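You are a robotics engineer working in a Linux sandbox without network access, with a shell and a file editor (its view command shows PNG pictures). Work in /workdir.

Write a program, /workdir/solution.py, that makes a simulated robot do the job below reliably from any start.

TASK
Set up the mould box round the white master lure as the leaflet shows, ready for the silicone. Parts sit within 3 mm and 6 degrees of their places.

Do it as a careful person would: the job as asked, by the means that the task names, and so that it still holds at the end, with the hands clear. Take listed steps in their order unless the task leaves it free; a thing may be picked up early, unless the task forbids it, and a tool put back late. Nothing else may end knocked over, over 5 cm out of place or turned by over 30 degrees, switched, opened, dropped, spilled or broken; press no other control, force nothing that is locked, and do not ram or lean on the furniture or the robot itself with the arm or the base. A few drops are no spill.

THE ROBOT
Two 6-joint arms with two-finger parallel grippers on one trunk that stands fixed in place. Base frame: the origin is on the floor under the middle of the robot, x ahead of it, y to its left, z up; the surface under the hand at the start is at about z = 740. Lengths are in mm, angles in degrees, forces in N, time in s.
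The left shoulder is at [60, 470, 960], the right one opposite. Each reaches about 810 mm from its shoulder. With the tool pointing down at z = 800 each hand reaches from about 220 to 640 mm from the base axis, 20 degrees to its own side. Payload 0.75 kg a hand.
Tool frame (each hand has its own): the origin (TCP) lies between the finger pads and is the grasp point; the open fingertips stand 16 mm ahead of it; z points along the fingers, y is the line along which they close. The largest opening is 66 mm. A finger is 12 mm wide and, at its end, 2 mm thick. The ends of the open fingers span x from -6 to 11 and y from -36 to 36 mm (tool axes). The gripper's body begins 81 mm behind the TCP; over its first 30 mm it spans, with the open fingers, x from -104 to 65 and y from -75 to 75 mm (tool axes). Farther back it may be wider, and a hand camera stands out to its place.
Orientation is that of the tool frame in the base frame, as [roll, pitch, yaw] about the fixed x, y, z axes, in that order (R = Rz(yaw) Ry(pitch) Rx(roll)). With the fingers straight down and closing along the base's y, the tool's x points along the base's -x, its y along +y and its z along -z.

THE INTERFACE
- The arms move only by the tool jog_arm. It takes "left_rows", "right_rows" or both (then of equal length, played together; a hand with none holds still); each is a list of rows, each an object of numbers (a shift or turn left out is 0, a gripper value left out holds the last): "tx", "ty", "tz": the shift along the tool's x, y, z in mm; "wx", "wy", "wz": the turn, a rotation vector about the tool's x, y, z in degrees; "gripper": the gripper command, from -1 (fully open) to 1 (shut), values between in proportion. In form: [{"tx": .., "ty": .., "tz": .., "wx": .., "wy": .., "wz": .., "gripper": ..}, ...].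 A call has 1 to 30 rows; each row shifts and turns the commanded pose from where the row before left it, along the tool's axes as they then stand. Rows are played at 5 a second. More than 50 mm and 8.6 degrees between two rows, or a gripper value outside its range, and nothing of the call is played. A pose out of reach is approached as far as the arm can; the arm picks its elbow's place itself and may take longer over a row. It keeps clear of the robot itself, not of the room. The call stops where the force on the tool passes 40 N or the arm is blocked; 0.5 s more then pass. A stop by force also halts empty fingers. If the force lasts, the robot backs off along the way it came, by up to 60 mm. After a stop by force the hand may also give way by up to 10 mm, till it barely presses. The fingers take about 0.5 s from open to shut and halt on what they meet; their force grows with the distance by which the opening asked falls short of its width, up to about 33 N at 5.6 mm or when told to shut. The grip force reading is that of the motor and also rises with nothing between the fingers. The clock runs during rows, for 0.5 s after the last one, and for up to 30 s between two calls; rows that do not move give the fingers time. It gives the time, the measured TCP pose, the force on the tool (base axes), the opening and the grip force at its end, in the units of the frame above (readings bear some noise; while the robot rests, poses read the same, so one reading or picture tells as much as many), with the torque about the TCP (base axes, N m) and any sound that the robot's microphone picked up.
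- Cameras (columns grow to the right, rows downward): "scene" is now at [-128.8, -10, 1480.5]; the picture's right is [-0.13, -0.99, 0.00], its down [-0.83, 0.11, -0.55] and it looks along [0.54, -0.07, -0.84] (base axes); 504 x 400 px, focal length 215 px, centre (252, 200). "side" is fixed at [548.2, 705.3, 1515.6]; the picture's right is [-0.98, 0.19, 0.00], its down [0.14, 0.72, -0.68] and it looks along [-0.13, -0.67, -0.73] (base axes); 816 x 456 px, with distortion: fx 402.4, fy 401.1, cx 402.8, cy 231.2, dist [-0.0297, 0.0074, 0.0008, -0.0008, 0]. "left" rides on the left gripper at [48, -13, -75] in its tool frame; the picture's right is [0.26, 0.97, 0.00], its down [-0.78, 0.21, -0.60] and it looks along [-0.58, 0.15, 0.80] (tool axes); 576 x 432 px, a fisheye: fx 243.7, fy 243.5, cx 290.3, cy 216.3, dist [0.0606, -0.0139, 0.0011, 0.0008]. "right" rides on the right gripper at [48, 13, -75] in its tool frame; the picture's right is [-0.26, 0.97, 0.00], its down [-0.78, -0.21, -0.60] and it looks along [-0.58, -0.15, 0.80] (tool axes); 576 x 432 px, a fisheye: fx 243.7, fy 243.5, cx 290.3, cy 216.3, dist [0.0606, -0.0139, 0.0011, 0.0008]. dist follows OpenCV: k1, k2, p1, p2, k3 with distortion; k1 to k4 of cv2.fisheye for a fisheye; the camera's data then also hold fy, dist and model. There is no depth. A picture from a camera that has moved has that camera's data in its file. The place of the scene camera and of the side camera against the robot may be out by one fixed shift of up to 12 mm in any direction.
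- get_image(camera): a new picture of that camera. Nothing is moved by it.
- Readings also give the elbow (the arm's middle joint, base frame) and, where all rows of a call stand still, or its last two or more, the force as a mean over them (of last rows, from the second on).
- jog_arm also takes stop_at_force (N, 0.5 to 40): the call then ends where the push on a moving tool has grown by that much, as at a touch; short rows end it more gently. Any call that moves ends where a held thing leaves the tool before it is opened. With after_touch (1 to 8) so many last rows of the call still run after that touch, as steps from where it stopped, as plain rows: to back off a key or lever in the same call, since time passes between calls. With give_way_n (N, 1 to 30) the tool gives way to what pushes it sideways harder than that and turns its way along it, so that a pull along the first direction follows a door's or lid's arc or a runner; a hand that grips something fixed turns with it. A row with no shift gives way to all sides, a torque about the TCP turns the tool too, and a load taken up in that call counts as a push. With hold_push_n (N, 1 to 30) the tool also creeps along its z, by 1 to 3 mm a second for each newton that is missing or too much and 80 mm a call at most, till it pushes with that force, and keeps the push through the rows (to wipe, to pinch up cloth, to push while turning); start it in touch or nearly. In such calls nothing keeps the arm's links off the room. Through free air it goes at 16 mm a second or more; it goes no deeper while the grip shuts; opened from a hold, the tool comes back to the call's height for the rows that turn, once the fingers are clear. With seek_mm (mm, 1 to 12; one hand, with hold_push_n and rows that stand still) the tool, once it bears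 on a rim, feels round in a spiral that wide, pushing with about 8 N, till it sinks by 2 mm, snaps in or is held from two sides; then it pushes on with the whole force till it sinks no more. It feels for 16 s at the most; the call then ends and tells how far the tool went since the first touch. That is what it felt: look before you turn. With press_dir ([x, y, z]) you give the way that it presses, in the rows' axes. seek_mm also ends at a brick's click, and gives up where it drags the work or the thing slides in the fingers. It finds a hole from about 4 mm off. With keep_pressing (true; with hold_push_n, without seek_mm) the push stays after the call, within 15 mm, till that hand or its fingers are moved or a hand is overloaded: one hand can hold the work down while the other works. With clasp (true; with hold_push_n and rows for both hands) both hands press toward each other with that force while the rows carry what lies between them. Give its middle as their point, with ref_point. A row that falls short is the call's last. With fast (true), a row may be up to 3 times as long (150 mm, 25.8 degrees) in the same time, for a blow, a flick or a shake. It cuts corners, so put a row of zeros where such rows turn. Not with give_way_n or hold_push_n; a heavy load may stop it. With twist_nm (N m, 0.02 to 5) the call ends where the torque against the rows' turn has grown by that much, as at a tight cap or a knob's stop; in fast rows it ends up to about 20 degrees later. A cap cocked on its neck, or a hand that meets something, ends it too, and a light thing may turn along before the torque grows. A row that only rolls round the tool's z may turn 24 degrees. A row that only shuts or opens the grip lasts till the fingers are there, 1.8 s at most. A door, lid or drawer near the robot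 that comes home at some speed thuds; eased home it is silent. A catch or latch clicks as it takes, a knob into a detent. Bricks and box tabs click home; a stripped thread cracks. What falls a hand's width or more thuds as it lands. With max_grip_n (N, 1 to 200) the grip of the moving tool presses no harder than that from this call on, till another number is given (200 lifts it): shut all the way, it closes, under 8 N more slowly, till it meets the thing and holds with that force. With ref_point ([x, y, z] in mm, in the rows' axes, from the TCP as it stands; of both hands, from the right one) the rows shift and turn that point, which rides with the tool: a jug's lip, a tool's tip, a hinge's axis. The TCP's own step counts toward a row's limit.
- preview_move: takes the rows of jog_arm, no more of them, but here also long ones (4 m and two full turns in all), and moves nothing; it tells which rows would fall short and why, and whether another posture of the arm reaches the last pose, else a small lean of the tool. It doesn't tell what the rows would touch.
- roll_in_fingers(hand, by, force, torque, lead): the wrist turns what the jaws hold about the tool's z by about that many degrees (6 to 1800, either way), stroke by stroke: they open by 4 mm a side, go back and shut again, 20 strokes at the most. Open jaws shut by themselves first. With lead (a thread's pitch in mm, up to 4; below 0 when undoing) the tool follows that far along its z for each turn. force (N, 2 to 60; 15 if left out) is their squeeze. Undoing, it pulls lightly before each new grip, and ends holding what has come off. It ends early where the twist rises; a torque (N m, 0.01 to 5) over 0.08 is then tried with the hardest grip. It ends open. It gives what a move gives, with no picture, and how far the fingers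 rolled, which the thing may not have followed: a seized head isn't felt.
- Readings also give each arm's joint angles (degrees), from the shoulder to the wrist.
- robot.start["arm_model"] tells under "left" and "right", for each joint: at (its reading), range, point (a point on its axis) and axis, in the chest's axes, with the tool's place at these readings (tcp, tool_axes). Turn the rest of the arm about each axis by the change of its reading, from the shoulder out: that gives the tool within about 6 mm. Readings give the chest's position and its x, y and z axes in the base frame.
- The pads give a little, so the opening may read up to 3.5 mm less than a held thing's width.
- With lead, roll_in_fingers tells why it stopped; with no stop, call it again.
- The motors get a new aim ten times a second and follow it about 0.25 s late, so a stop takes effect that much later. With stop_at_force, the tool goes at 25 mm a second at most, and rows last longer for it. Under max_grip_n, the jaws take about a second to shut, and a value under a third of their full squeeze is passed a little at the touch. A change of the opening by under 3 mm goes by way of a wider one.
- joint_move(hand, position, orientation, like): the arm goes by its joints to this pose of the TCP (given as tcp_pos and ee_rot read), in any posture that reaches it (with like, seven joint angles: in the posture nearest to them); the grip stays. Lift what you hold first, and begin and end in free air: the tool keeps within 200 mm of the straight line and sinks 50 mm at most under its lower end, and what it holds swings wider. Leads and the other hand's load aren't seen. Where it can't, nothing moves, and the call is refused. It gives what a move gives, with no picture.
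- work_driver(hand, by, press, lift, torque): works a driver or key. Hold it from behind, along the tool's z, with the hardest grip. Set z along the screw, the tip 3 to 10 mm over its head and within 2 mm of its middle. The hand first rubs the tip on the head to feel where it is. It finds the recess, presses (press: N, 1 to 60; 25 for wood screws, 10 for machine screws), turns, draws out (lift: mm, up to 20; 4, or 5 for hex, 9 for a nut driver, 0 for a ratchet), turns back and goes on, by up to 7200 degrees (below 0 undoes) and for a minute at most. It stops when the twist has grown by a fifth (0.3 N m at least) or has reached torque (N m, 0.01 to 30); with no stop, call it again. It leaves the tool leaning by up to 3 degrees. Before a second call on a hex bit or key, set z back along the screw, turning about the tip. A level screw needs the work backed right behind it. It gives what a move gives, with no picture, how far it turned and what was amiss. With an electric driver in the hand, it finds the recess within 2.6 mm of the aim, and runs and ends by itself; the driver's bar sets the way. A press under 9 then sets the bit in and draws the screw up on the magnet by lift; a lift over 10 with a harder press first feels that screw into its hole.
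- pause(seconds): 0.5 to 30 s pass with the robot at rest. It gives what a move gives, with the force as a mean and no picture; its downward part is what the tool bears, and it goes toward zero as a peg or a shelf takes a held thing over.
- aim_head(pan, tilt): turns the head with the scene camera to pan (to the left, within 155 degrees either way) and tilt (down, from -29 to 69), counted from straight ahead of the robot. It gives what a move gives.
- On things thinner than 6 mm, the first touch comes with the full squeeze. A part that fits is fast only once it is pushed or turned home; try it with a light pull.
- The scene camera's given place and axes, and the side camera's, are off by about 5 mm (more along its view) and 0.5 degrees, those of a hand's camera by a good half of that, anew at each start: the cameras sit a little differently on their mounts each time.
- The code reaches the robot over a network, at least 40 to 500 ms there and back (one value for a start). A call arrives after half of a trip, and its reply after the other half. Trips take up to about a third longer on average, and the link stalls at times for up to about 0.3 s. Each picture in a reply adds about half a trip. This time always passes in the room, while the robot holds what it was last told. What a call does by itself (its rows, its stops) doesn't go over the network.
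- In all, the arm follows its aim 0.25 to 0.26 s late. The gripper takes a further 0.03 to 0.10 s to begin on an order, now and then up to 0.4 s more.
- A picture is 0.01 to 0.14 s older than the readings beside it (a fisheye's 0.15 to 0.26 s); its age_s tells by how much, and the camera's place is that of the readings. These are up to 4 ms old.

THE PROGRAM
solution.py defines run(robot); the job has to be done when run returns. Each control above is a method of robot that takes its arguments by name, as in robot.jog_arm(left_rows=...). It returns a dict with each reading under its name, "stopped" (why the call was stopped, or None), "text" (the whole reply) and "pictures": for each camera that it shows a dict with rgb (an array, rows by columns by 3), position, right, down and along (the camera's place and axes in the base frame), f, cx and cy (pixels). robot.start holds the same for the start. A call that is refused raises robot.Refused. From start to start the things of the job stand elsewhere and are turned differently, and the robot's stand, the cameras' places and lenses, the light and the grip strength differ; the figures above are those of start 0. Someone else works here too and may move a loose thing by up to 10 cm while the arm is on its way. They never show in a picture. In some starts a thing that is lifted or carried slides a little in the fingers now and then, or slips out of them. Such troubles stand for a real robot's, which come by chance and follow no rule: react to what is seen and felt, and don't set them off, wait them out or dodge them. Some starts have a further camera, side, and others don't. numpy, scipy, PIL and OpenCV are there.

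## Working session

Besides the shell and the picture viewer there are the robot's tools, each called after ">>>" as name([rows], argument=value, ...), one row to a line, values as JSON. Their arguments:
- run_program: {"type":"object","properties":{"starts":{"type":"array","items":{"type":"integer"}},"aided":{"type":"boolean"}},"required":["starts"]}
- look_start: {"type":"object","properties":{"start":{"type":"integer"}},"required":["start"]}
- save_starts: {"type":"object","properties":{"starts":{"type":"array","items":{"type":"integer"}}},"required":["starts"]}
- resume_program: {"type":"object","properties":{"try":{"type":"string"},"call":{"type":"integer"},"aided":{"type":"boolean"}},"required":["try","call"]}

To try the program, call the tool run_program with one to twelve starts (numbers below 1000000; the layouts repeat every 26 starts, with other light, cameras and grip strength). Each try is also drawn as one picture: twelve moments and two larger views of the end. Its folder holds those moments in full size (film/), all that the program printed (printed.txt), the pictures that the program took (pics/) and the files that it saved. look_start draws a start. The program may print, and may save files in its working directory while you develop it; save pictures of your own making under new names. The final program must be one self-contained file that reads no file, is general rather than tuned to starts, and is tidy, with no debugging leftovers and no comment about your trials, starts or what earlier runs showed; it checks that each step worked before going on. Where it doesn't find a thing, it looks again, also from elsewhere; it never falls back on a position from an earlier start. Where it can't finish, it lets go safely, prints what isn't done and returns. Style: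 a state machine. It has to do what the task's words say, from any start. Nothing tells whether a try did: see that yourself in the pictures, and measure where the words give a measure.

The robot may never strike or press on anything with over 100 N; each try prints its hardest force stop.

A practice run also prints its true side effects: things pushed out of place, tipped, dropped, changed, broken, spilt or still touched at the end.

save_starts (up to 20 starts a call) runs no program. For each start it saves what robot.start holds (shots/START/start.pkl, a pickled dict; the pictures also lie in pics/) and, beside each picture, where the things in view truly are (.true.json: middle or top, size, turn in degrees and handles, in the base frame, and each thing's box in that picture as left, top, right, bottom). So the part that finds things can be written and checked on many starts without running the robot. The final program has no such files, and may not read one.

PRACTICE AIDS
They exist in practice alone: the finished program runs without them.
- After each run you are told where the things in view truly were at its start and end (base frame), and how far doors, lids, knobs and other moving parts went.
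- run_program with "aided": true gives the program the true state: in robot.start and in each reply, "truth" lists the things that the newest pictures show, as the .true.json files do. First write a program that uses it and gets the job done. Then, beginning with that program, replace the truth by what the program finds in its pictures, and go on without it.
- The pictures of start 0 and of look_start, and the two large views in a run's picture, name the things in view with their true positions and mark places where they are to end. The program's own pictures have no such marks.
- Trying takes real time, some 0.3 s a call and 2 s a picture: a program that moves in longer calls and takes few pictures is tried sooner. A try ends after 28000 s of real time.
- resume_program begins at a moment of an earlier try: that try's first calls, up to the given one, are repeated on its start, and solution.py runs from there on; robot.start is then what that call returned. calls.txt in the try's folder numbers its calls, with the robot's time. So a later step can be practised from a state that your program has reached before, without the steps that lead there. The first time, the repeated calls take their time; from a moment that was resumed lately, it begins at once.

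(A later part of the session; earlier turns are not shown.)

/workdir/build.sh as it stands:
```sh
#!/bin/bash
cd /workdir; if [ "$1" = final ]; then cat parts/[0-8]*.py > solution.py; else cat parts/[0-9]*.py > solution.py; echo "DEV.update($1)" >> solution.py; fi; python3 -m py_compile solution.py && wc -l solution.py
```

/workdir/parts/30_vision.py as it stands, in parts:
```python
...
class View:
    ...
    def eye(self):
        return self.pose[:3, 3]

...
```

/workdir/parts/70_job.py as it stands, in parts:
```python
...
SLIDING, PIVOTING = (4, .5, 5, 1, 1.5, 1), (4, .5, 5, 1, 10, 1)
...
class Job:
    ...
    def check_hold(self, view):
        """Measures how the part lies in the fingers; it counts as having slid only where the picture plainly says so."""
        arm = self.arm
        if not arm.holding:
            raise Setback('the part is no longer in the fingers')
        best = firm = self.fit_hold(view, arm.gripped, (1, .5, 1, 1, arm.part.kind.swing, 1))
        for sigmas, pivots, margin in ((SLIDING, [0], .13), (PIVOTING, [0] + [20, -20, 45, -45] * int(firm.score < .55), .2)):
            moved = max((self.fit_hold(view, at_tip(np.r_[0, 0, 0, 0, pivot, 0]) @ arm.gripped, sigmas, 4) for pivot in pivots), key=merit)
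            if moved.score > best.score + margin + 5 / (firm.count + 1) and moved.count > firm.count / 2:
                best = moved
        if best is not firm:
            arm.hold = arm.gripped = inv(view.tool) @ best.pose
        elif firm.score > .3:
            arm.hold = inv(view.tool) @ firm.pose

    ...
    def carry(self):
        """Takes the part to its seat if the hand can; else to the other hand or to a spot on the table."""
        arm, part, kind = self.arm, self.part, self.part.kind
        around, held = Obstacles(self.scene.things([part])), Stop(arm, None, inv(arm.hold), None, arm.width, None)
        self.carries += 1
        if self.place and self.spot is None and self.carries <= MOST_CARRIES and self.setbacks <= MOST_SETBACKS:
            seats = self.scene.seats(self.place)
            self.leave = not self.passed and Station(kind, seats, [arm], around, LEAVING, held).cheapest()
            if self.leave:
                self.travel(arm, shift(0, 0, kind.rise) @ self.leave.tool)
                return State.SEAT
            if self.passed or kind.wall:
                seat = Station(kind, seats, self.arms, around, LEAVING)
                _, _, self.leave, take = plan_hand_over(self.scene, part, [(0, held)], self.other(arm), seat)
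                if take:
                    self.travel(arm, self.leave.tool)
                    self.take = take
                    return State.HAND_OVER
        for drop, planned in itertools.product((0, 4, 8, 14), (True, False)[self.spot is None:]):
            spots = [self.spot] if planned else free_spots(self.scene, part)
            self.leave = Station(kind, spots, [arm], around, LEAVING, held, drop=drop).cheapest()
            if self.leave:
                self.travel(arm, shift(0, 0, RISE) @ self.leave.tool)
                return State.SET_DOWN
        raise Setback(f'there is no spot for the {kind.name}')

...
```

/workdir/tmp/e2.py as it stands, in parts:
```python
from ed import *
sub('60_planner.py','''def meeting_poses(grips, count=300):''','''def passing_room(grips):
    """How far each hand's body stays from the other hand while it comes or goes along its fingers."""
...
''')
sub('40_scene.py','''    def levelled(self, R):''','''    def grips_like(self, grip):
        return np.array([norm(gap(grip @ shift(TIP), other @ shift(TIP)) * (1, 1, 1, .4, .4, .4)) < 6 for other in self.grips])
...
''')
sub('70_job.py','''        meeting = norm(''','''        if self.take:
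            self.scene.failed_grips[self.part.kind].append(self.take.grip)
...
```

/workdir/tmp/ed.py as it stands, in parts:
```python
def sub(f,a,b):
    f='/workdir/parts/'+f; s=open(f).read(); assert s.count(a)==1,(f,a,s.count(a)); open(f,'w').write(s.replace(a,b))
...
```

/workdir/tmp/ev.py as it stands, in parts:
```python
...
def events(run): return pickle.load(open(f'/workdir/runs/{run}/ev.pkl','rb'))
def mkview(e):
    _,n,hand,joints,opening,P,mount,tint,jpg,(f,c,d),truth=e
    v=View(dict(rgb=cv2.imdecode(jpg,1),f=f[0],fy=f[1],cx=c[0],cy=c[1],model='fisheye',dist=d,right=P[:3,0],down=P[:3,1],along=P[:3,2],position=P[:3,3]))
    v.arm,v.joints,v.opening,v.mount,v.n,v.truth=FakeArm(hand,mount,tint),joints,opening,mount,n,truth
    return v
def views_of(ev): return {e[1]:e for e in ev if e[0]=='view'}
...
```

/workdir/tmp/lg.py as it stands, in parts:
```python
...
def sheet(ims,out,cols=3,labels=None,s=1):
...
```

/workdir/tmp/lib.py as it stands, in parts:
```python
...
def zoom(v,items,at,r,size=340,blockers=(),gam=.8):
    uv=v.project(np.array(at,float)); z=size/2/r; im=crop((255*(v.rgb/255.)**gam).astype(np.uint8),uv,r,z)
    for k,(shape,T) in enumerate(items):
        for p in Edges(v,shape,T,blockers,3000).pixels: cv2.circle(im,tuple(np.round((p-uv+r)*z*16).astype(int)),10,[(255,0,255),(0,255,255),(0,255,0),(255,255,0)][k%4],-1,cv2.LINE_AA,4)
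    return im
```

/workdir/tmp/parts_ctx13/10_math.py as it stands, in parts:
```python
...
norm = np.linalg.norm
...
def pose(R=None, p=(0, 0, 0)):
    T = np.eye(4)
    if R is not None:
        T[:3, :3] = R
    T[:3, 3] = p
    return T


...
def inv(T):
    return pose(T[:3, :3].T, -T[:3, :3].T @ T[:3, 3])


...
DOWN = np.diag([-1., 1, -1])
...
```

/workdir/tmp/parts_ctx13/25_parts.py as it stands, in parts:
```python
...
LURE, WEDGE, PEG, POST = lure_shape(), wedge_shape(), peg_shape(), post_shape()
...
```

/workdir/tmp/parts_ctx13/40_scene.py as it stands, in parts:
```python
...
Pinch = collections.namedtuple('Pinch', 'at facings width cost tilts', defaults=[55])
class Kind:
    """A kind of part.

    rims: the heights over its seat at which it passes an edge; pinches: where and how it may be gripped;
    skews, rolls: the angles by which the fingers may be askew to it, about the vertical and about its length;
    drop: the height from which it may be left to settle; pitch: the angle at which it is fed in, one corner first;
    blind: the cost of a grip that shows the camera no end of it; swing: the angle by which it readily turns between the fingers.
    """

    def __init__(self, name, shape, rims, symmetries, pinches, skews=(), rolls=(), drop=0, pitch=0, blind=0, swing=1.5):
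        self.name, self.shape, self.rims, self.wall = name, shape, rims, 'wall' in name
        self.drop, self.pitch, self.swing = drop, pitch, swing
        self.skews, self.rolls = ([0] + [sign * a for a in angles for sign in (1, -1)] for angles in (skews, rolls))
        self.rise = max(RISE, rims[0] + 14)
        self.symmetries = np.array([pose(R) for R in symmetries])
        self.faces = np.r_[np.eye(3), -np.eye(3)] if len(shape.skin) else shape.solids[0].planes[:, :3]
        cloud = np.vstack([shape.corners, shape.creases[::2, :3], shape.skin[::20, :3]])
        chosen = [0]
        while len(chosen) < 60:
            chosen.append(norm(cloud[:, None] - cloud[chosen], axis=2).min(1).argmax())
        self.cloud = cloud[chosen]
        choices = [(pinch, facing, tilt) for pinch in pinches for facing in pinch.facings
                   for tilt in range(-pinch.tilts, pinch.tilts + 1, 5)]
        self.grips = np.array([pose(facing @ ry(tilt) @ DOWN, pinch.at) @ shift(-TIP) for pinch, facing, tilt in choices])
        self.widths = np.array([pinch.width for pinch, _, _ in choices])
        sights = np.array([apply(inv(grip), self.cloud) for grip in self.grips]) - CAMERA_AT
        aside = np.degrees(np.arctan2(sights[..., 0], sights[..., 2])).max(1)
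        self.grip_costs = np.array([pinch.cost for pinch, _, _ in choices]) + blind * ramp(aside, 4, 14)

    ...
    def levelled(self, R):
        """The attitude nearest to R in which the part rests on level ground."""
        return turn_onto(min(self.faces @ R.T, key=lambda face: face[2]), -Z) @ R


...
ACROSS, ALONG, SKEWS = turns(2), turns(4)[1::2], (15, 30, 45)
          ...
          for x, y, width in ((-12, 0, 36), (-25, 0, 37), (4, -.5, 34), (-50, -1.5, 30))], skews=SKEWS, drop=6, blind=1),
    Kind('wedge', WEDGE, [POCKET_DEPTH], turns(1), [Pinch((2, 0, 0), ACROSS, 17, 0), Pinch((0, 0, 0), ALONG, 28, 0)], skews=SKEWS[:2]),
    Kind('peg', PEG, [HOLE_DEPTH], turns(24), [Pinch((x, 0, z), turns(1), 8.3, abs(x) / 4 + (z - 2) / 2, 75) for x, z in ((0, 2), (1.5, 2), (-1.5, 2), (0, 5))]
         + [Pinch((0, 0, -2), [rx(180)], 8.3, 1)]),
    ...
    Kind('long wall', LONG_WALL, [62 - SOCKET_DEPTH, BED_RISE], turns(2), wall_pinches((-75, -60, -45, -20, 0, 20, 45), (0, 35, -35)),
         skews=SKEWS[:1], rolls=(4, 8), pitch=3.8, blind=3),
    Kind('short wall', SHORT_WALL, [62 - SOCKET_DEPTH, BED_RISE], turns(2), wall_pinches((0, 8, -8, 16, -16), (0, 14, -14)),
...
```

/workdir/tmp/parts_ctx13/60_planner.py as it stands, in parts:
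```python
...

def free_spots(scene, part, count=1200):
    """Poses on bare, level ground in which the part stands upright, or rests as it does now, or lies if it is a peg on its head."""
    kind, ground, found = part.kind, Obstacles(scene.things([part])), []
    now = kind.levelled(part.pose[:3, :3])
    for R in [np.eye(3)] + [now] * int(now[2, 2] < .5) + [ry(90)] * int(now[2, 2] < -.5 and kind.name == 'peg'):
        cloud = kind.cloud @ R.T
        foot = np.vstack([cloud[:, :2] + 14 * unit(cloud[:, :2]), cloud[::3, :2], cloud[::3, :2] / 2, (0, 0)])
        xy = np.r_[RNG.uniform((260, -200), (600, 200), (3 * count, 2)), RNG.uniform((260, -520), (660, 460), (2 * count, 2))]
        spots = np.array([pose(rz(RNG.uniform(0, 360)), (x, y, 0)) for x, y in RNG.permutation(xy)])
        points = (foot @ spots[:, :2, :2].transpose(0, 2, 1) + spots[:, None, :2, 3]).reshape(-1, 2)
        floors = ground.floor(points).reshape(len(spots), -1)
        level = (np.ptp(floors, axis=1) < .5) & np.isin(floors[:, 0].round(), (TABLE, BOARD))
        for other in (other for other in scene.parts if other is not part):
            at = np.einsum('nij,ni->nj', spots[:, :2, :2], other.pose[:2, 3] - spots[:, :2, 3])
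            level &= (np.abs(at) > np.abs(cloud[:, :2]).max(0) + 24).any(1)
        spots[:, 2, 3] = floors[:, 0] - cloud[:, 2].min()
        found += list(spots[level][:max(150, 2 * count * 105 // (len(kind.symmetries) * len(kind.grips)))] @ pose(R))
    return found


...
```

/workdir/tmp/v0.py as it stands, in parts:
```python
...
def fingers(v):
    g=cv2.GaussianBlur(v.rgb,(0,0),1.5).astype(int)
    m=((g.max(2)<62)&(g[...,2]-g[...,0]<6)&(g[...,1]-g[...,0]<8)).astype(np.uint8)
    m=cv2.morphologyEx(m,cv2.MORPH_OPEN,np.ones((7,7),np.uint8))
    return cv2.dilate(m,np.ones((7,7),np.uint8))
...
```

```bash
cd /workdir/tmp; cat > e1.py <<'E'
from ed import *
sub('40_scene.py','''swing: the angle by which it readily turns between the fingers.
    """''','''swing: the angle by which it readily turns between the fingers;
    margins: how much better a picture has to fit it slid, and turned, in the fingers for that to be believed.
    """''')
sub('40_scene.py','''drop=0, pitch=0, blind=0, swing=1.5):''','''drop=0, pitch=0, blind=0, swing=1.5, margins=(.13, .2)):''')
sub('40_scene.py','''self.drop, self.pitch, self.swing = drop, pitch, swing''','''self.drop, self.pitch, self.swing, self.margins = drop, pitch, swing, margins''')
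sub('40_scene.py','''Pinch((0, 0, 0), ALONG, 28, 0)], skews=SKEWS[:2]),''','''Pinch((0, 0, 0), ALONG, 28, 0)],
         skews=SKEWS[:2], margins=(.24, .26)),''')
sub('40_scene.py','''pitch=3.8, blind=3),''','''pitch=3.8, blind=3, margins=(.13, .05)),''')
sub('70_job.py','''        for sigmas, pivots, margin in ((SLIDING, [0], .13), (PIVOTING, [0] + [20, -20, 45, -45] * int(firm.score < .55), .2)):''',
'''        for sigmas, pivots, margin in zip((SLIDING, PIVOTING), ([0], [0] + [20, -20, 45, -45] * int(firm.score < .55)), arm.part.kind.margins):''')
sub('70_job.py','''        for drop, planned in itertools.product((0, 4, 8, 14), (True, False)[self.spot is None:]):
            spots = [self.spot] if planned else free_spots(self.scene, part)
''','''            self.scene.failed_grips[kind].append(held.grip)
        choices = [None, [kind.levelled(DOWN @ arm.hold[:3, :3])]]
        for drop, choice in itertools.product((0, 4, 8, 14), range(-(self.spot is not None), 2)):
            spots = [self.spot] if choice < 0 else free_spots(self.scene, part, choices[choice])
''')
sub('60_planner.py','''def free_spots(scene, part, count=1200):
    """Poses on bare, level ground in which the part stands upright, or rests as it does now, or lies if it is a peg on its head."""
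''','''def free_spots(scene, part, attitudes=None, count=1200):
    """Poses on bare, level ground; unless told otherwise the part stands upright, rests as it does now, or lies if it is a peg on its head."""
''')
sub('60_planner.py','''    for R in [np.eye(3)] + [now] * int''','''    for R in attitudes or [np.eye(3)] + [now] * int''')
E
python3 e1.py; cd ..; grep -n "was not gripped\|hand was stopped" -B6 runs/022_start{79,86,43}/log.txt | cut -c1-230 | sed 's/runs\///'
```

```text
022_start79/log.txt-8-  93.5 c44    short wall [ 485 -364  777] t0; short wall [ 484 -474  777] t0; long wall [ 550 -419  777] t0; long wall [ 615 -420  777] t0; bed [402 272 757] t0; lure [722 244 749] t2; wedge [449  46 749
022_start79/log.txt-9-  93.5 c44 CHOOSE bed [402.5 272.4 757.4] -> [0.0 0.0] l tilt-40 o66[-35   0  -1]   cpu 54
022_start79/log.txt-10- 127.0 c46 APPROACH GRASP p19 0.95/371 [403.2 272.0 756.6] [401.0, 276.0, 757.0]
022_start79/log.txt-11- 136.2 c54 GRASP p21 hold [-1.3  0.1 -0.1 -0.8 -0.5  0.7] 1.00/260 1.00,1.00, o57.8 F 30.8
022_start79/log.txt-12- 141.6 c56   obs p22 [-3.8  1.1 36.1  0.8  0.9 -0.2] 0.99/129 hold [-1.1  0.1 -0.4 -1.3 -0.7  0.3] 0.98/260 0.98,0.98, o57.8 TRUE [-4.0  0.0 36.0] t1
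022_start79/log.txt-13- 144.2 c57    ! jog_arm stopped in row 5 (left hand): the held thing left the tool; the commanded pose is now the measured one left joints allow a turn about the tool's z of: [290.0, -50.0] / stopped in
022_start79/log.txt:14: 144.2 c57 SEAT SETBACK the hand was stopped p22
--
022_start79/log.txt-138- 673.2 c378   judge post True 0.85/162 [ 0.4  0.6 -0.3  0.0 -0.7  0.4] [ 1.1 -0.2] 0.93/274 TRUE [ 0.5 -0.3 -0.2] t180
022_start79/log.txt-139- 673.2 c378 CHECK post CHOOSE p112 0.85/162 TRUE [ 0.5 -0.3 -0.2] t180
022_start79/log.txt-140- 673.2 c378 CHOOSE post [ 377.4 -246.7  750.1] -> [103.0 -32.0] r tilt30 o36[ 0  0 13]   cpu 111
022_start79/log.txt-141- 681.1 c381 APPROACH CHOOSE p113 0.45/205 [ 384.3 -256.8  754.1] [386.0, -252.0, 753.0]
022_start79/log.txt-142- 681.1 c381 CHOOSE post [ 384.3 -256.8  754.1] -> [103.0 -32.0] r tilt52 o26[ 0  0 13]   cpu 118
022_start79/log.txt-143- 695.0 c384 APPROACH GRASP p114 0.59/209 [ 384.1 -254.6  753.8] [386.0, -252.0, 753.0]
022_start79/log.txt:144: 703.5 c391 GRASP SETBACK the post was not gripped p115
--
022_start86/log.txt-111- 488.9 c275 CHECK lure CHOOSE p82 0.99/79 TRUE [ 1.3  0.5 -0.1] t2
022_start86/log.txt-112- 504.2 c281 INSPECT CHOOSE p84
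022_start86/log.txt-113- 504.2 c281 CHOOSE post [ 478.5 -512.7  749.7] -> [-103.0   32.0] r tilt0 o36[ 0  0 13] SPOT [ 635.4 -454.8  749.9]  cpu 83
022_start86/log.txt-114- 519.7 c284 APPROACH CHOOSE p85 0.41/179 [ 478.7 -523.2  749.7] [481.0, -522.0, 750.0]
022_start86/log.txt-115- 519.7 c284 CHOOSE post [ 478.7 -523.2  749.7] -> [-103.0   32.0] r tilt-0 o36[ 0  0 13] SPOT [303.4  31.9 749.9]  cpu 89
022_start86/log.txt-116- 528.1 c286 APPROACH GRASP p86 0.74/179 [ 478.7 -523.4  749.9] [481.0, -522.0, 750.0]
022_start86/log.txt:117: 537.1 c293 GRASP SETBACK the post was not gripped p87
--
022_start43/log.txt-51- 303.3 c146   judge wedge False 0.62/94 [-1.4  5.0 -0.3  0.2  1.5  0.4] [5.4 0.1] 0.92/481 TRUE [-0.6 -3.4  2.5] t36
022_start43/log.txt-52- 303.3 c146 CHECK SETBACK the wedge does not sit in its place p45
022_start43/log.txt-53- 306.1 c148 RECOVER CHOOSE p45
022_start43/log.txt-54- 316.7 c152 INSPECT CHOOSE p47
022_start43/log.txt-55- 316.7 c152 CHOOSE wedge [362.3  41.1 779.4] -> [83.9  0.0] l tilt-2 o33[2 0 0]   cpu 80
022_start43/log.txt-56- 322.1 c154 APPROACH GRASP p48 0.11/27 [360.3  39.9 779.3] [363.0, 30.0, 782.0]
022_start43/log.txt:57: 333.2 c161 GRASP SETBACK the wedge was not gripped p49
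--
022_start43/log.txt-61- 376.0 c178 CHOOSE SETBACK no way was found to move the wedge p54
022_start43/log.txt-62- 387.7 c180 RECOVER CHOOSE p54
022_start43/log.txt-63- 400.8 c185 INSPECT CHOOSE p56
022_start43/log.txt-64- 431.4 c194 SEARCH CHOOSE p59
022_start43/log.txt-65- 431.4 c194 CHOOSE wedge [362.6  36.3 785.5] -> [83.9  0.0] l tilt-48 o44[0 0 0] SPOT [600.1 437.3 749.5]  cpu 104
022_start43/log.txt-66- 454.1 c198 APPROACH GRASP p60 0.00/0 [366.1  37.7 785.6] [363.0, 31.0, 782.0]
022_start43/log.txt:67: 470.2 c205 GRASP SETBACK the wedge was not gripped p61
--
022_start43/log.txt-155- 945.0 c445 CHECK lure CHOOSE p127 1.00/80 TRUE [-0.7  0.2 -0.1] t0
022_start43/log.txt-156- 966.4 c452 INSPECT CHOOSE p129
022_start43/log.txt-157- 966.4 c452 CHOOSE post [ 572.6 -206.9  744.9] -> [-103.0  -32.0] r tilt-1 o36[ 0  0 13] SPOT [407.0 -88.4 749.9]  cpu 167
022_start43/log.txt-158- 981.9 c455 APPROACH CHOOSE p130 0.29/143 [ 574.5 -201.5  752.1] [574.0, -204.0, 753.0]
022_start43/log.txt-159- 981.9 c455 CHOOSE post [ 574.5 -201.5  752.1] -> [-103.0  -32.0] r tilt39 SKEW[13.6  0.0 -6.3] o29[ 0  0 19]   cpu 179
022_start43/log.txt-160-1002.2 c458 APPROACH GRASP p131 0.72/206 [ 574.8 -202.2  752.2] [574.0, -204.0, 753.0]
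022_start43/log.txt:161:1015.3 c467 GRASP SETBACK the post was not gripped p132
```

```bash
cd /workdir; ./build.sh "limit=2000"; cat > tmp/g1.py <<'E'
from ev import *
ims,labs=[],[]
for run,ns,c in (('022_start79',(114,115,116),391),('022_start86',(86,87,88),293),('022_start43',(131,132,133),467)):
    ev=events(run); V=views_of(ev)
    print(run,[(e[1],e[2],e[4].get('left_opening'),e[4].get('right_opening')) for e in ev if e[0]=='call' and c-3<=e[1]<=c+1])
    for n in ns:
        v=mkview(V[n]); ms=[e for e in ev if e[0]=='match' and e[1]==n and e[2]=='post']
        if not ms: ims.append(cv2.resize(v.rgb,(400,300))); labs.append('p%d'%n); continue
        e=max(ms,key=lambda e:e[5]*e[6]/(e[6]+15)); P=v.pose@inv(e[7])@e[4]
        ims.append(zoom(v,[(POST,P)],P[:3,3],110,400)); labs.append('%s p%d %.2f'%(run,n,e[5]))
        print(n,P[:3,3],[ (t['centre'],t['tilt'],t['yaw']) for t in v.truth if 'post' in t['name'] and norm(P[:3,3]-t['centre'])<60])
ims=[cv2.resize(i,(400,400)) for i in ims]
sheet(ims,'/workdir/tmp/a.png',3,labs)
E
python3 tmp/g1.py; sed -n 144,152p runs/022_start79/log.txt | cut -c1-200;  sed -n 117,125p runs/022_start86/log.txt | cut -c1-200; sed -n 161,168p runs/022_start43/log.txt | cut -c1-200
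```

```text
2467 solution.py
022_start79 [(388, 'jog_arm', 66.0, 25.9), (389, 'jog_arm', 66.0, 25.3), (390, 'get_image', None, None), (391, 'jog_arm', 66.0, 7.3), (392, 'jog_arm', 66.0, 15.3)]
114 [ 384.28 -254.92  753.06] [([386.0, -252.0, 753.0], 90, 180.0)]
115 [ 385.59 -253.2   753.72] [([386.0, -253.0, 750.0], 90, -17.0)]
022_start86 [(290, 'jog_arm', 65.9, 35.9), (291, 'jog_arm', 65.9, 35.9), (292, 'get_image', None, None), (293, 'jog_arm', 65.9, 0.0), (294, 'jog_arm', 65.9, 8.2)]
86 [ 478.68 -523.39  749.88] [([481.0, -522.0, 750.0], 90, 4.0)]
87 [ 477.43 -523.34  749.93] []
022_start43 [(464, 'get_image', None, None), (465, 'jog_arm', 65.9, 7.0), (466, 'jog_arm', 65.9, 30.0), (467, 'jog_arm', 65.9, 7.0), (468, 'jog_arm', 65.9, 15.1)]
131 [ 574.83 -202.65  751.77] [([574.0, -204.0, 753.0], 90, 0.0)]
132 [ 573.46 -202.03  752.06] [([570.0, -204.0, 750.0], 90, -7.0)]
 703.5 c391 GRASP SETBACK the post was not gripped p115
 708.7 c394 RECOVER CHOOSE p115
 728.0 c400 INSPECT CHOOSE p117
 750.1 c408 SEARCH CHOOSE p120
 750.1 c408 CHOOSE post [ 390.6 -258.3  750.6] -> [103.0 -32.0] r tilt45 o36[ 0  0 13]   cpu 129
 764.3 c411 APPROACH GRASP p121 0.74/158 [ 391.6 -257.6  749.6] [392.0, -253.0, 750.0]
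 773.3 c419 GRASP p123 hold [ 1.2  0.1  1.6 -1.3 -0.1 -0.9] 0.80/144 0.81,0.80, o19.1 F 31.0
 780.8 c421   obs p124 [-1.0  0.2 42.6  1.7 -3.3 -0.2] 0.96/242 hold [ 1.7  0.2  2.2 -0.2  3.4  0.3] 0.68/148 0.75,0.76, o18.9 TRUE [-1.5  0.3 42.8] t176
 782.6 c423   obs p125 [-1.6 -0.8 31.1 -0.0  0.5  0.0] 0.97/248 hold [ 1.6  0.2  2.1 -0.2  3.3  0.4] 0.66/148 0.73,0.75, o18.9 TRUE [-2.5 -0.7 31.8] t179
 537.1 c293 GRASP SETBACK the post was not gripped p87
 542.3 c296 RECOVER CHOOSE p87
 563.9 c303 INSPECT CHOOSE p89
 577.5 c309 SEARCH CHOOSE p92
 577.5 c309 CHOOSE post [ 403.8 -578.4  749.9] -> [103.0 -32.0] r tilt-0 o36[ 0  0 13] SPOT [ 288.5 -125.1  749.9]  cpu 104
 592.7 c311 APPROACH GRASP p93 0.76/145 [ 404.7 -578.5  750.2] [407.0, -577.0, 750.0]
 603.2 c320 GRASP p95 hold [-0.9 -0.0 -0.3 -0.7 -1.5  0.1] 0.70/123 0.68,0.70, o19.1 F 27.0
 609.2 c321 CARRY SET_DOWN r tilt-2 o30[ 0  0 12] [ 288.5 -125.1  749.9] 
 609.2 c322     look p96 hold [-0.4  0.2 -0.6 -0.6  1.0 -0.3] 0.66/132 0.68,0.67, o19.1
1015.3 c467 GRASP SETBACK the post was not gripped p132
1021.0 c470 RECOVER CHOOSE p132
1041.3 c477 INSPECT CHOOSE p134
1071.0 c486 SEARCH CHOOSE p137
1071.0 c486 CHOOSE post [ 582.6 -204.5  750.0] -> [-103.0  -32.0] r tilt25 o36[ 0  0 19]   cpu 196
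1089.6 c488 APPROACH GRASP p138 0.81/127 [ 583.2 -204.5  749.8] [582.0, -207.0, 750.0]
1100.6 c497 GRASP p140 hold [-0.8 -0.2  0.9 -0.7 -0.1 -1.4] 0.78/133 0.80,0.80, o18.9 F 32.1
1110.0 c500   obs p141 [ 2.9 -1.0 44.7 -0.3 -0.1 -0.2] 0.86/121 hold [-0.9  0.0  0.6 -0.6 -0.1 -1.3] 0.76/132 0.75,0.76, o18.9 TRUE [ 2.4 -1.7 45.8] t180
```

View /workdir/tmp/a.png

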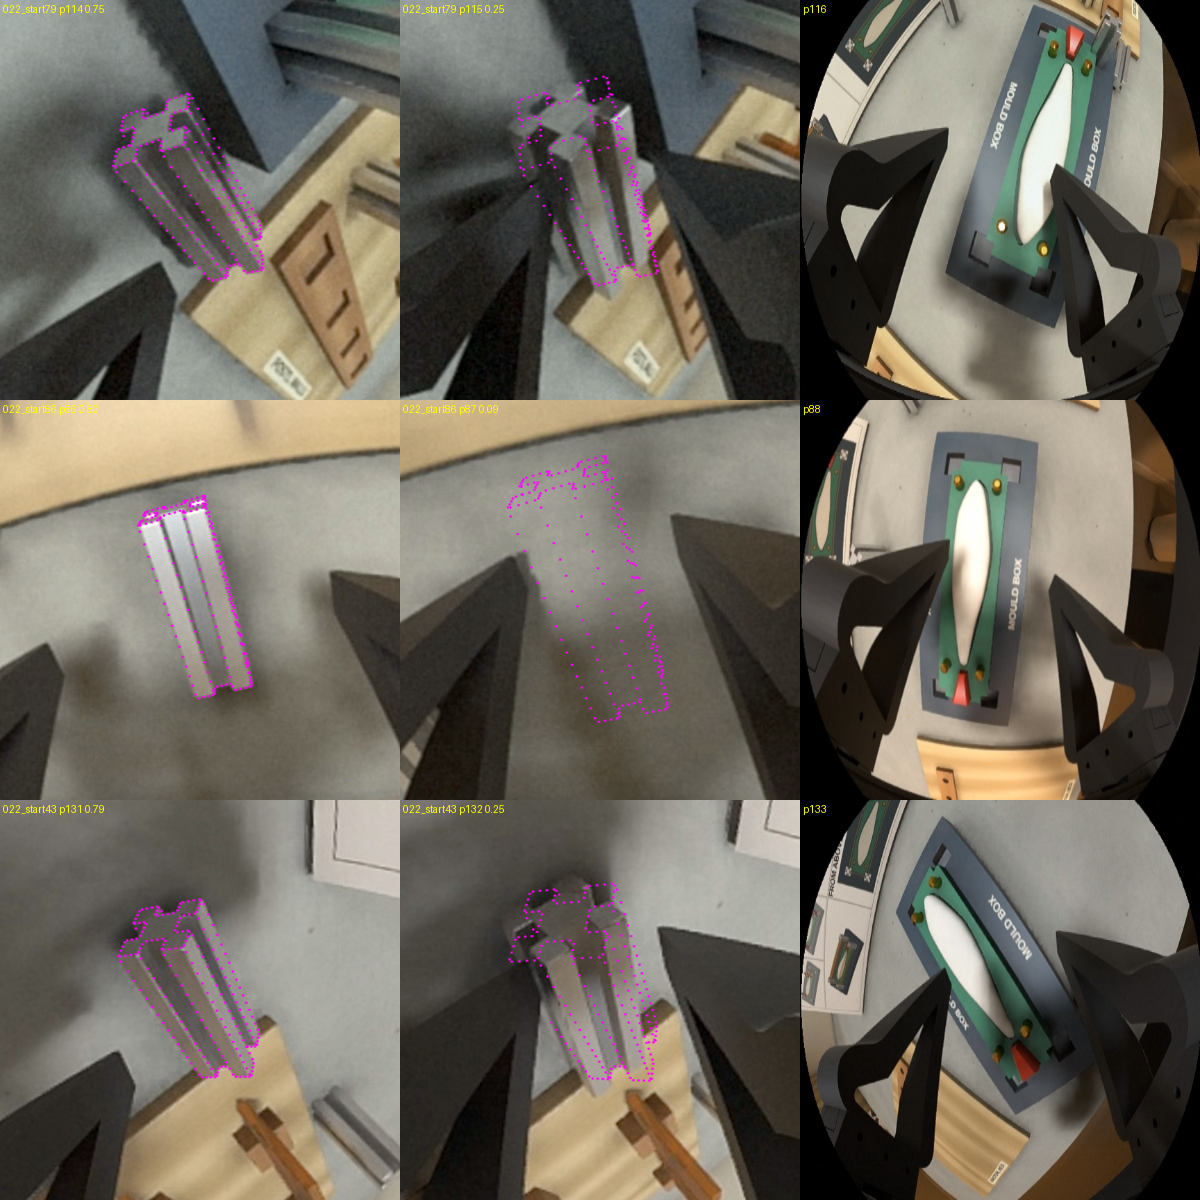

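>>> run_program(starts=[107,110,117,124,116,118,121,120], aided=true)

```text
start 107: the program ran to its end; ended at 1794 s after 790 calls; force stops 0; side effects: none; picture: runs/023_start107/film.png
truly, at the start (base frame, mm): mould plate middle [483.0, -45.0, 751.0], turned 71.0 degrees; parting bed middle [464.0, 432.0, 755.0], turned -152.0 degrees; master lure middle [631.0, 392.0, 749.0], turned 72.0 degrees; sprue wedge middle [529.0, 187.0, 759.0], turned 2.0 degrees; brass key peg middle [324.0, 112.0, 750.0], turned -67.0 degrees; brass key peg middle [265.0, 139.0, 750.0], turned 140.0 degrees; brass key peg middle [315.0, 377.0, 759.0], turned 106.0 degrees; brass key peg middle [643.0, 238.0, 750.0], turned -102.0 degrees; grooved corner post middle [642.0, -354.0, 750.0], turned 88.0 degrees; grooved corner post middle [335.0, -70.0, 771.0], turned 155.0 degrees; grooved corner post middle [431.0, -211.0, 750.0], turned -10.0 degrees; grooved corner post middle [281.0, -210.0, 771.0], turned 151.0 degrees; long mould wall middle [580.0, -367.0, 777.0], turned -91.0 degrees; long mould wall middle [515.0, -366.0, 777.0], turned -91.0 degrees; short mould wall middle [451.0, -310.0, 777.0], turned -91.0 degrees; short mould wall middle [449.0, -420.0, 777.0], turned -91.0 degrees
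truly, at the end (base frame, mm): mould plate middle [486.0, -47.0, 751.0], turned 71.0 degrees; parting bed middle [486.0, -47.0, 768.0], turned 71.0 degrees; master lure middle [481.0, -54.0, 777.0], turned 70.0 degrees; sprue wedge middle [514.0, 32.0, 780.0], turned 71.0 degrees; brass key peg middle [442.0, -115.0, 778.0], turned -95.0 degrees; brass key peg middle [479.0, -127.0, 778.0], turned 158.0 degrees; brass key peg middle [490.0, 21.0, 778.0], turned 117.0 degrees; brass key peg middle [526.0, 9.0, 778.0], turned -123.0 degrees; grooved corner post middle [551.0, 40.0, 782.0], turned -19.0 degrees; grooved corner post middle [489.0, 61.0, 782.0], turned 162.0 degrees; grooved corner post middle [422.0, -134.0, 782.0], turned -109.0 degrees; grooved corner post middle [483.0, -155.0, 782.0], turned 162.0 degrees; long mould wall middle [517.0, -57.0, 788.0], turned -109.0 degrees; long mould wall middle [455.0, -38.0, 788.0], turned -109.0 degrees; short mould wall middle [452.0, -145.0, 788.0], turned 161.0 degrees; short mould wall middle [521.0, 51.0, 788.0], turned 160.0 degrees
CARRY: the arm was stopped on its way
GRASP: the post was not gripped
placed 15 clock 1794.0 real 2544 cpu 271 pics 234 MB 367

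start 110: the program ran to its end; ended at 1489 s after 849 calls; force stops 0; side effects: none; picture: runs/023_start110/film.png
truly, at the start (base frame, mm): mould plate middle [505.0, -82.0, 751.0], turned -101.0 degrees; parting bed middle [340.0, 263.0, 757.0], turned 76.0 degrees; master lure middle [465.0, 251.0, 758.0], turned -94.0 degrees; sprue wedge middle [372.0, -37.0, 750.0], turned -97.0 degrees; brass key peg middle [375.0, 49.0, 750.0], turned 45.0 degrees; brass key peg middle [625.0, 29.0, 750.0], turned -83.0 degrees; brass key peg middle [425.0, 280.0, 759.0], turned -102.0 degrees; brass key peg middle [327.0, -27.0, 750.0], turned 34.0 degrees; grooved corner post middle [375.0, -217.0, 771.0], turned 158.0 degrees; grooved corner post middle [294.0, -260.0, 771.0], turned 1.0 degrees; grooved corner post middle [432.0, -578.0, 771.0], turned 131.0 degrees; grooved corner post middle [385.0, -568.0, 771.0], turned 66.0 degrees; long mould wall middle [568.0, -413.0, 777.0], turned -90.0 degrees; long mould wall middle [503.0, -413.0, 777.0], turned -90.0 degrees; short mould wall middle [438.0, -358.0, 777.0], turned -90.0 degrees; short mould wall middle [438.0, -468.0, 777.0], turned -90.0 degrees
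truly, at the end (base frame, mm): mould plate middle [505.0, -82.0, 751.0], turned -101.0 degrees; parting bed middle [505.0, -82.0, 768.0], turned 79.0 degrees; master lure middle [501.0, -91.0, 777.0], turned 78.0 degrees; sprue wedge middle [521.0, 1.0, 780.0], turned 79.0 degrees; brass key peg middle [472.0, -156.0, 778.0], turned 1.0 degrees; brass key peg middle [537.0, -20.0, 778.0], turned -88.0 degrees; brass key peg middle [500.0, -13.0, 778.0], turned 97.0 degrees; brass key peg middle [508.0, -163.0, 778.0], turned -51.0 degrees; grooved corner post middle [557.0, 12.0, 782.0], turned 79.0 degrees; grooved corner post middle [493.0, 26.0, 782.0], turned 168.0 degrees; grooved corner post middle [516.0, -189.0, 782.0], turned 170.0 degrees; grooved corner post middle [453.0, -177.0, 782.0], turned 169.0 degrees; long mould wall middle [537.0, -89.0, 788.0], turned -101.0 degrees; long mould wall middle [473.0, -75.0, 788.0], turned -102.0 degrees; short mould wall middle [485.0, -183.0, 788.0], turned 169.0 degrees; short mould wall middle [526.0, 19.0, 788.0], turned 169.0 degrees
SEAT: the wedge would not go into its place
SEAT: the place is out of reach
SEAT: the wedge would not go into its place
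placed 15 clock 1489.0 real 2449 cpu 236 pics 240 MB 366

start 117: the program ran to its end; ended at 1247 s after 686 calls; force stops 0; side effects: none; picture: runs/023_start117/film.png
truly, at the start (base frame, mm): mould plate middle [470.0, -71.0, 751.0], turned -81.0 degrees; parting bed middle [315.0, -90.0, 748.0], turned 101.0 degrees; master lure middle [729.0, 350.0, 749.0], turned 50.0 degrees; sprue wedge middle [500.0, 163.0, 759.0], turned -88.0 degrees; brass key peg middle [450.0, 285.0, 759.0], turned 167.0 degrees; brass key peg middle [626.0, -35.0, 750.0], turned 30.0 degrees; brass key peg middle [346.0, 157.0, 759.0], turned -115.0 degrees; brass key peg middle [607.0, -124.0, 750.0], turned 101.0 degrees; grooved corner post middle [269.0, -419.0, 771.0], turned -74.0 degrees; grooved corner post middle [628.0, -183.0, 750.0], turned -40.0 degrees; grooved corner post middle [440.0, -515.0, 771.0], turned -117.0 degrees; grooved corner post middle [340.0, -456.0, 780.0], turned -134.0 degrees; long mould wall middle [577.0, -352.0, 777.0], turned -89.0 degrees; long mould wall middle [512.0, -354.0, 777.0], turned -89.0 degrees; short mould wall middle [446.0, -300.0, 777.0], turned -89.0 degrees; short mould wall middle [448.0, -410.0, 777.0], turned -89.0 degrees
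truly, at the end (base frame, mm): mould plate middle [473.0, -69.0, 751.0], turned -81.0 degrees; parting bed middle [473.0, -69.0, 768.0], turned 99.0 degrees; master lure middle [472.0, -78.0, 777.0], turned 98.0 degrees; sprue wedge middle [460.0, 14.0, 780.0], turned 99.0 degrees; brass key peg middle [443.0, -6.0, 778.0], turned -159.0 degrees; brass key peg middle [466.0, -150.0, 778.0], turned 42.0 degrees; brass key peg middle [481.0, -1.0, 778.0], turned -36.0 degrees; brass key peg middle [503.0, -144.0, 778.0], turned 66.0 degrees; grooved corner post middle [425.0, 28.0, 782.0], turned 100.0 degrees; grooved corner post middle [488.0, 38.0, 782.0], turned 99.0 degrees; grooved corner post middle [521.0, -166.0, 782.0], turned -81.0 degrees; grooved corner post middle [457.0, -176.0, 782.0], turned -171.0 degrees; long mould wall middle [505.0, -65.0, 788.0], turned -81.0 degrees; long mould wall middle [441.0, -75.0, 788.0], turned -81.0 degrees; short mould wall middle [457.0, 33.0, 788.0], turned -170.0 degrees; short mould wall middle [490.0, -171.0, 788.0], turned -171.0 degrees
GRASP: the hand was stopped
GRASP: the hand was stopped
CHOOSE: no way was found to move the post
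placed 15 clock 1246.6 real 2089 cpu 297 pics 200 MB 369

start 124: the program ran to its end; ended at 984 s after 568 calls; force stops 1, the hardest at 40 N; side effects: none; picture: runs/023_start124/film.png
truly, at the start (base frame, mm): mould plate middle [476.0, -175.0, 751.0], turned -90.0 degrees; parting bed middle [378.0, 131.0, 757.0], turned -89.0 degrees; master lure middle [337.0, -178.0, 749.0], turned 87.0 degrees; sprue wedge middle [578.0, -96.0, 750.0], turned 54.0 degrees; brass key peg middle [549.0, 296.0, 750.0], turned -13.0 degrees; brass key peg middle [282.0, 27.0, 750.0], turned -105.0 degrees; brass key peg middle [476.0, 242.0, 759.0], turned -176.0 degrees; brass key peg middle [571.0, -40.0, 750.0], turned 129.0 degrees; grooved corner post middle [411.0, -600.0, 771.0], turned -102.0 degrees; grooved corner post middle [265.0, -371.0, 771.0], turned -9.0 degrees; grooved corner post middle [653.0, -494.0, 750.0], turned 97.0 degrees; grooved corner post middle [261.0, -504.0, 750.0], turned -15.0 degrees; long mould wall middle [567.0, -459.0, 777.0], turned -90.0 degrees; long mould wall middle [502.0, -459.0, 777.0], turned -90.0 degrees; short mould wall middle [437.0, -404.0, 777.0], turned -90.0 degrees; short mould wall middle [437.0, -514.0, 777.0], turned -90.0 degrees
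truly, at the end (base frame, mm): mould plate middle [482.0, -172.0, 751.0], turned -90.0 degrees; parting bed middle [482.0, -173.0, 768.0], turned -90.0 degrees; master lure middle [483.0, -164.0, 777.0], turned -88.0 degrees; sprue wedge middle [482.0, -257.0, 780.0], turned -90.0 degrees; brass key peg middle [463.0, -94.0, 778.0], turned -147.0 degrees; brass key peg middle [501.0, -238.0, 778.0], turned -133.0 degrees; brass key peg middle [501.0, -94.0, 778.0], turned -77.0 degrees; brass key peg middle [463.0, -239.0, 778.0], turned 5.0 degrees; grooved corner post middle [515.0, -276.0, 782.0], turned -90.0 degrees; grooved corner post middle [450.0, -276.0, 782.0], turned 0.0 degrees; grooved corner post middle [449.0, -69.0, 782.0], turned -180.0 degrees; grooved corner post middle [513.0, -69.0, 782.0], turned 0.0 degrees; long mould wall middle [514.0, -172.0, 788.0], turned -89.0 degrees; long mould wall middle [449.0, -172.0, 788.0], turned -90.0 degrees; short mould wall middle [481.0, -69.0, 788.0], turned -180.0 degrees; short mould wall middle [483.0, -275.0, 788.0], turned 1.0 degrees
SEAT: the hand was stopped
placed 15 clock 984.4 real 1663 cpu 189 pics 170 MB 369

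start 116: the program ran to its end; ended at 1013 s after 611 calls; force stops 0; side effects: none; picture: runs/023_start116/film.png
truly, at the start (base frame, mm): mould plate middle [474.0, 8.0, 751.0], turned -27.0 degrees; parting bed middle [400.0, 370.0, 757.0], turned -173.0 degrees; master lure middle [738.0, 354.0, 749.0], turned -59.0 degrees; sprue wedge middle [374.0, 158.0, 759.0], turned 139.0 degrees; brass key peg middle [314.0, 163.0, 759.0], turned 125.0 degrees; brass key peg middle [318.0, 289.0, 759.0], turned 14.0 degrees; brass key peg middle [562.0, 154.0, 759.0], turned 21.0 degrees; grooved corner post middle [269.0, -104.0, 771.0], turned 118.0 degrees; grooved corner post middle [384.0, -450.0, 780.0], turned 153.0 degrees; grooved corner post middle [342.0, -147.0, 771.0], turned -123.0 degrees; grooved corner post middle [621.0, -253.0, 771.0], turned 40.0 degrees; long mould wall middle [568.0, -384.0, 777.0], turned -99.0 degrees; long mould wall middle [504.0, -374.0, 777.0], turned -99.0 degrees; short mould wall middle [448.0, -309.0, 777.0], turned -99.0 degrees; short mould wall middle [431.0, -418.0, 777.0], turned -99.0 degrees; wall board middle [455.0, -366.0, 751.0], turned -99.0 degrees
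truly, at the end (base frame, mm): mould plate middle [474.0, 8.0, 751.0], turned -27.0 degrees; parting bed middle [475.0, 8.0, 768.0], turned -27.0 degrees; master lure middle [466.0, 13.0, 777.0], turned -27.0 degrees; sprue wedge middle [549.0, -31.0, 780.0], turned -27.0 degrees; brass key peg middle [525.0, -39.0, 778.0], turned -26.0 degrees; brass key peg middle [396.0, 27.0, 778.0], turned -87.0 degrees; brass key peg middle [542.0, -6.0, 778.0], turned 142.0 degrees; brass key peg middle [413.0, 61.0, 778.0], turned -30.0 degrees; grooved corner post middle [397.0, 84.0, 782.0], turned 153.0 degrees; grooved corner post middle [581.0, -11.0, 782.0], turned -27.0 degrees; grooved corner post middle [367.0, 26.0, 782.0], turned -117.0 degrees; grooved corner post middle [551.0, -68.0, 782.0], turned 63.0 degrees; long mould wall middle [460.0, -22.0, 788.0], turned 153.0 degrees; long mould wall middle [488.0, 37.0, 788.0], turned -27.0 degrees; short mould wall middle [566.0, -39.0, 788.0], turned -117.0 degrees; short mould wall middle [382.0, 55.0, 788.0], turned -117.0 degrees
placed 15 clock 1013.2 real 1699 cpu 191 pics 176 MB 368

start 118: the program ran to its end; ended at 1436 s after 725 calls; force stops 0; side effects: none; picture: runs/023_start118/film.png
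truly, at the start (base frame, mm): mould plate middle [485.0, -75.0, 751.0], turned -58.0 degrees; parting bed middle [352.0, 280.0, 756.0], turned 89.0 degrees; master lure middle [512.0, 307.0, 758.0], turned -91.0 degrees; sprue wedge middle [672.0, 291.0, 750.0], turned 100.0 degrees; brass key peg middle [441.0, 220.0, 759.0], turned 126.0 degrees; brass key peg middle [443.0, 157.0, 759.0], turned -63.0 degrees; brass key peg middle [654.0, 233.0, 750.0], turned -147.0 degrees; brass key peg middle [439.0, 370.0, 759.0], turned -55.0 degrees; grooved corner post middle [651.0, -187.0, 771.0], turned -116.0 degrees; grooved corner post middle [405.0, -521.0, 780.0], turned -148.0 degrees; grooved corner post middle [316.0, -275.0, 771.0], turned 156.0 degrees; grooved corner post middle [708.0, -395.0, 750.0], turned 56.0 degrees; long mould wall middle [635.0, -372.0, 777.0], turned -83.0 degrees; long mould wall middle [570.0, -380.0, 777.0], turned -83.0 degrees; short mould wall middle [499.0, -334.0, 777.0], turned -83.0 degrees; short mould wall middle [512.0, -443.0, 777.0], turned -83.0 degrees
truly, at the end (base frame, mm): mould plate middle [485.0, -74.0, 751.0], turned -58.0 degrees; parting bed middle [485.0, -74.0, 768.0], turned -58.0 degrees; master lure middle [483.0, -64.0, 777.0], turned -59.0 degrees; sprue wedge middle [529.0, -145.0, 780.0], turned -58.0 degrees; brass key peg middle [427.0, -16.0, 778.0], turned -41.0 degrees; brass key peg middle [536.0, -121.0, 778.0], turned -108.0 degrees; brass key peg middle [504.0, -140.0, 778.0], turned 141.0 degrees; brass key peg middle [459.0, 3.0, 778.0], turned 46.0 degrees; grooved corner post middle [458.0, 30.0, 782.0], turned -148.0 degrees; grooved corner post middle [567.0, -146.0, 782.0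], turned -58.0 degrees; grooved corner post middle [512.0, -179.0, 782.0], turned 121.0 degrees; grooved corner post middle [403.0, -3.0, 782.0], turned 122.0 degrees; long mould wall middle [512.0, -57.0, 788.0], turned -58.0 degrees; long mould wall middle [458.0, -92.0, 788.0], turned -58.0 degrees; short mould wall middle [540.0, -162.0, 788.0], turned -148.0 degrees; short mould wall middle [432.0, 14.0, 788.0], turned 32.0 degrees
The post is not where it was.
GRASP: the place is out of reach
The post is not where it was.
placed 15 clock 1436.2 real 2283 cpu 296 pics 209 MB 371

start 121: the program ran to its end; ended at 1730 s after 908 calls; force stops 0; side effects: none; picture: runs/023_start121/film.png
truly, at the start (base frame, mm): mould plate middle [439.0, -3.0, 751.0], turned 154.0 degrees; parting bed middle [368.0, 267.0, 757.0], turned -90.0 degrees; master lure middle [714.0, 309.0, 749.0], turned -80.0 degrees; sprue wedge middle [571.0, 134.0, 750.0], turned -167.0 degrees; brass key peg middle [314.0, 204.0, 759.0], turned 132.0 degrees; brass key peg middle [431.0, 205.0, 759.0], turned -107.0 degrees; brass key peg middle [449.0, 379.0, 759.0], turned 68.0 degrees; brass key peg middle [560.0, 413.0, 750.0], turned -130.0 degrees; grooved corner post middle [470.0, -355.0, 780.0], turned -127.0 degrees; grooved corner post middle [613.0, -342.0, 771.0], turned 84.0 degrees; grooved corner post middle [574.0, -204.0, 753.0], turned 0.0 degrees; grooved corner post middle [329.0, -280.0, 780.0], turned 163.0 degrees; long mould wall middle [568.0, -363.0, 777.0], turned -90.0 degrees; long mould wall middle [503.0, -363.0, 777.0], turned -90.0 degrees; short mould wall middle [438.0, -308.0, 777.0], turned -90.0 degrees; short mould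 wall middle [438.0, -418.0, 777.0], turned -90.0 degrees
truly, at the end (base frame, mm): mould plate middle [439.0, -3.0, 751.0], turned 154.0 degrees; parting bed middle [439.0, -2.0, 768.0], turned 154.0 degrees; master lure middle [447.0, -9.0, 777.0], turned 154.0 degrees; sprue wedge middle [364.0, 34.0, 780.0], turned 154.0 degrees; brass key peg middle [519.0, -20.0, 778.0], turned -93.0 degrees; brass key peg middle [372.0, 10.0, 778.0], turned -129.0 degrees; brass key peg middle [502.0, -55.0, 778.0], turned -179.0 degrees; brass key peg middle [389.0, 43.0, 778.0], turned -177.0 degrees; grooved corner post middle [518.0, -77.0, 782.0], turned -116.0 degrees; grooved corner post middle [360.0, 72.0, 782.0], turned 154.0 degrees; grooved corner post middle [546.0, -19.0, 782.0], turned 64.0 degrees; grooved corner post middle [332.0, 13.0, 782.0], turned 154.0 degrees; long mould wall middle [424.0, -31.0, 788.0], turned 154.0 degrees; long mould wall middle [454.0, 26.0, 788.0], turned -26.0 degrees; short mould wall middle [533.0, -47.0, 788.0], turned -116.0 degrees; short mould wall middle [346.0, 44.0, 788.0], turned -116.0 degrees
GRASP: the hand was stopped
CHECK: the wedge does not sit in its place
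GRASP: the wedge was not gripped
CHOOSE: no way was found to move the wedge
CHOOSE: no way was found to move the wedge
GRASP: the wedge was not gripped
CHOOSE: no way was found to move the wedge
GRASP: the part is no longer in the fingers
SEAT: the post would not go into its place
GRASP: the part is no longer in the fingers
placed 15 clock 1730.3 real 2611 cpu 336 pics 259 MB 365

start 120: the program ran to its end; ended at 1339 s after 675 calls; force stops 0; side effects: none; picture: runs/023_start120/film.png
truly, at the start (base frame, mm): mould plate middle [467.0, -28.0, 751.0], turned -90.0 degrees; parting bed middle [355.0, 269.0, 757.0], turned 60.0 degrees; master lure middle [349.0, 40.0, 749.0], turned -82.0 degrees; sprue wedge middle [741.0, 356.0, 750.0], turned -34.0 degrees; brass key peg middle [550.0, 68.0, 750.0], turned 79.0 degrees; brass key peg middle [567.0, 399.0, 759.0], turned -105.0 degrees; brass key peg middle [424.0, 406.0, 744.0], turned -170.0 degrees; brass key peg middle [299.0, 65.0, 750.0], turned -104.0 degrees; grooved corner post middle [272.0, -67.0, 771.0], turned -138.0 degrees; grooved corner post middle [325.0, -173.0, 771.0], turned -15.0 degrees; grooved corner post middle [431.0, -287.0, 780.0], turned -46.0 degrees; grooved corner post middle [688.0, -435.0, 750.0], turned -117.0 degrees; long mould wall middle [599.0, -387.0, 777.0], turned -89.0 degrees; long mould wall middle [534.0, -389.0, 777.0], turned -89.0 degrees; short mould wall middle [468.0, -335.0, 777.0], turned -89.0 degrees; short mould wall middle [470.0, -445.0, 777.0], turned -89.0 degrees
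truly, at the end (base frame, mm): mould plate middle [467.0, -28.0, 751.0], turned -90.0 degrees; parting bed middle [467.0, -27.0, 768.0], turned 89.0 degrees; master lure middle [466.0, -37.0, 777.0], turned 90.0 degrees; sprue wedge middle [468.0, 57.0, 780.0], turned 90.0 degrees; brass key peg middle [487.0, 38.0, 778.0], turned 92.0 degrees; brass key peg middle [448.0, 39.0, 778.0], turned -138.0 degrees; brass key peg middle [448.0, -106.0, 778.0], turned 74.0 degrees; brass key peg middle [485.0, -106.0, 778.0], turned 171.0 degrees; grooved corner post middle [500.0, 75.0, 782.0], turned -90.0 degrees; grooved corner post middle [436.0, 75.0, 782.0], turned 179.0 degrees; grooved corner post middle [498.0, -131.0, 782.0], turned -91.0 degrees; grooved corner post middle [434.0, -130.0, 782.0], turned 91.0 degrees; long mould wall middle [499.0, -27.0, 788.0], turned -91.0 degrees; long mould wall middle [435.0, -27.0, 788.0], turned -91.0 degrees; short mould wall middle [466.0, -130.0, 788.0], turned 179.0 degrees; short mould wall middle [469.0, 75.0, 788.0], turned 180.0 degrees
SEAT: the post would not go into its place
placed 15 clock 1339.1 real 2155 cpu 192 pics 193 MB 366
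```

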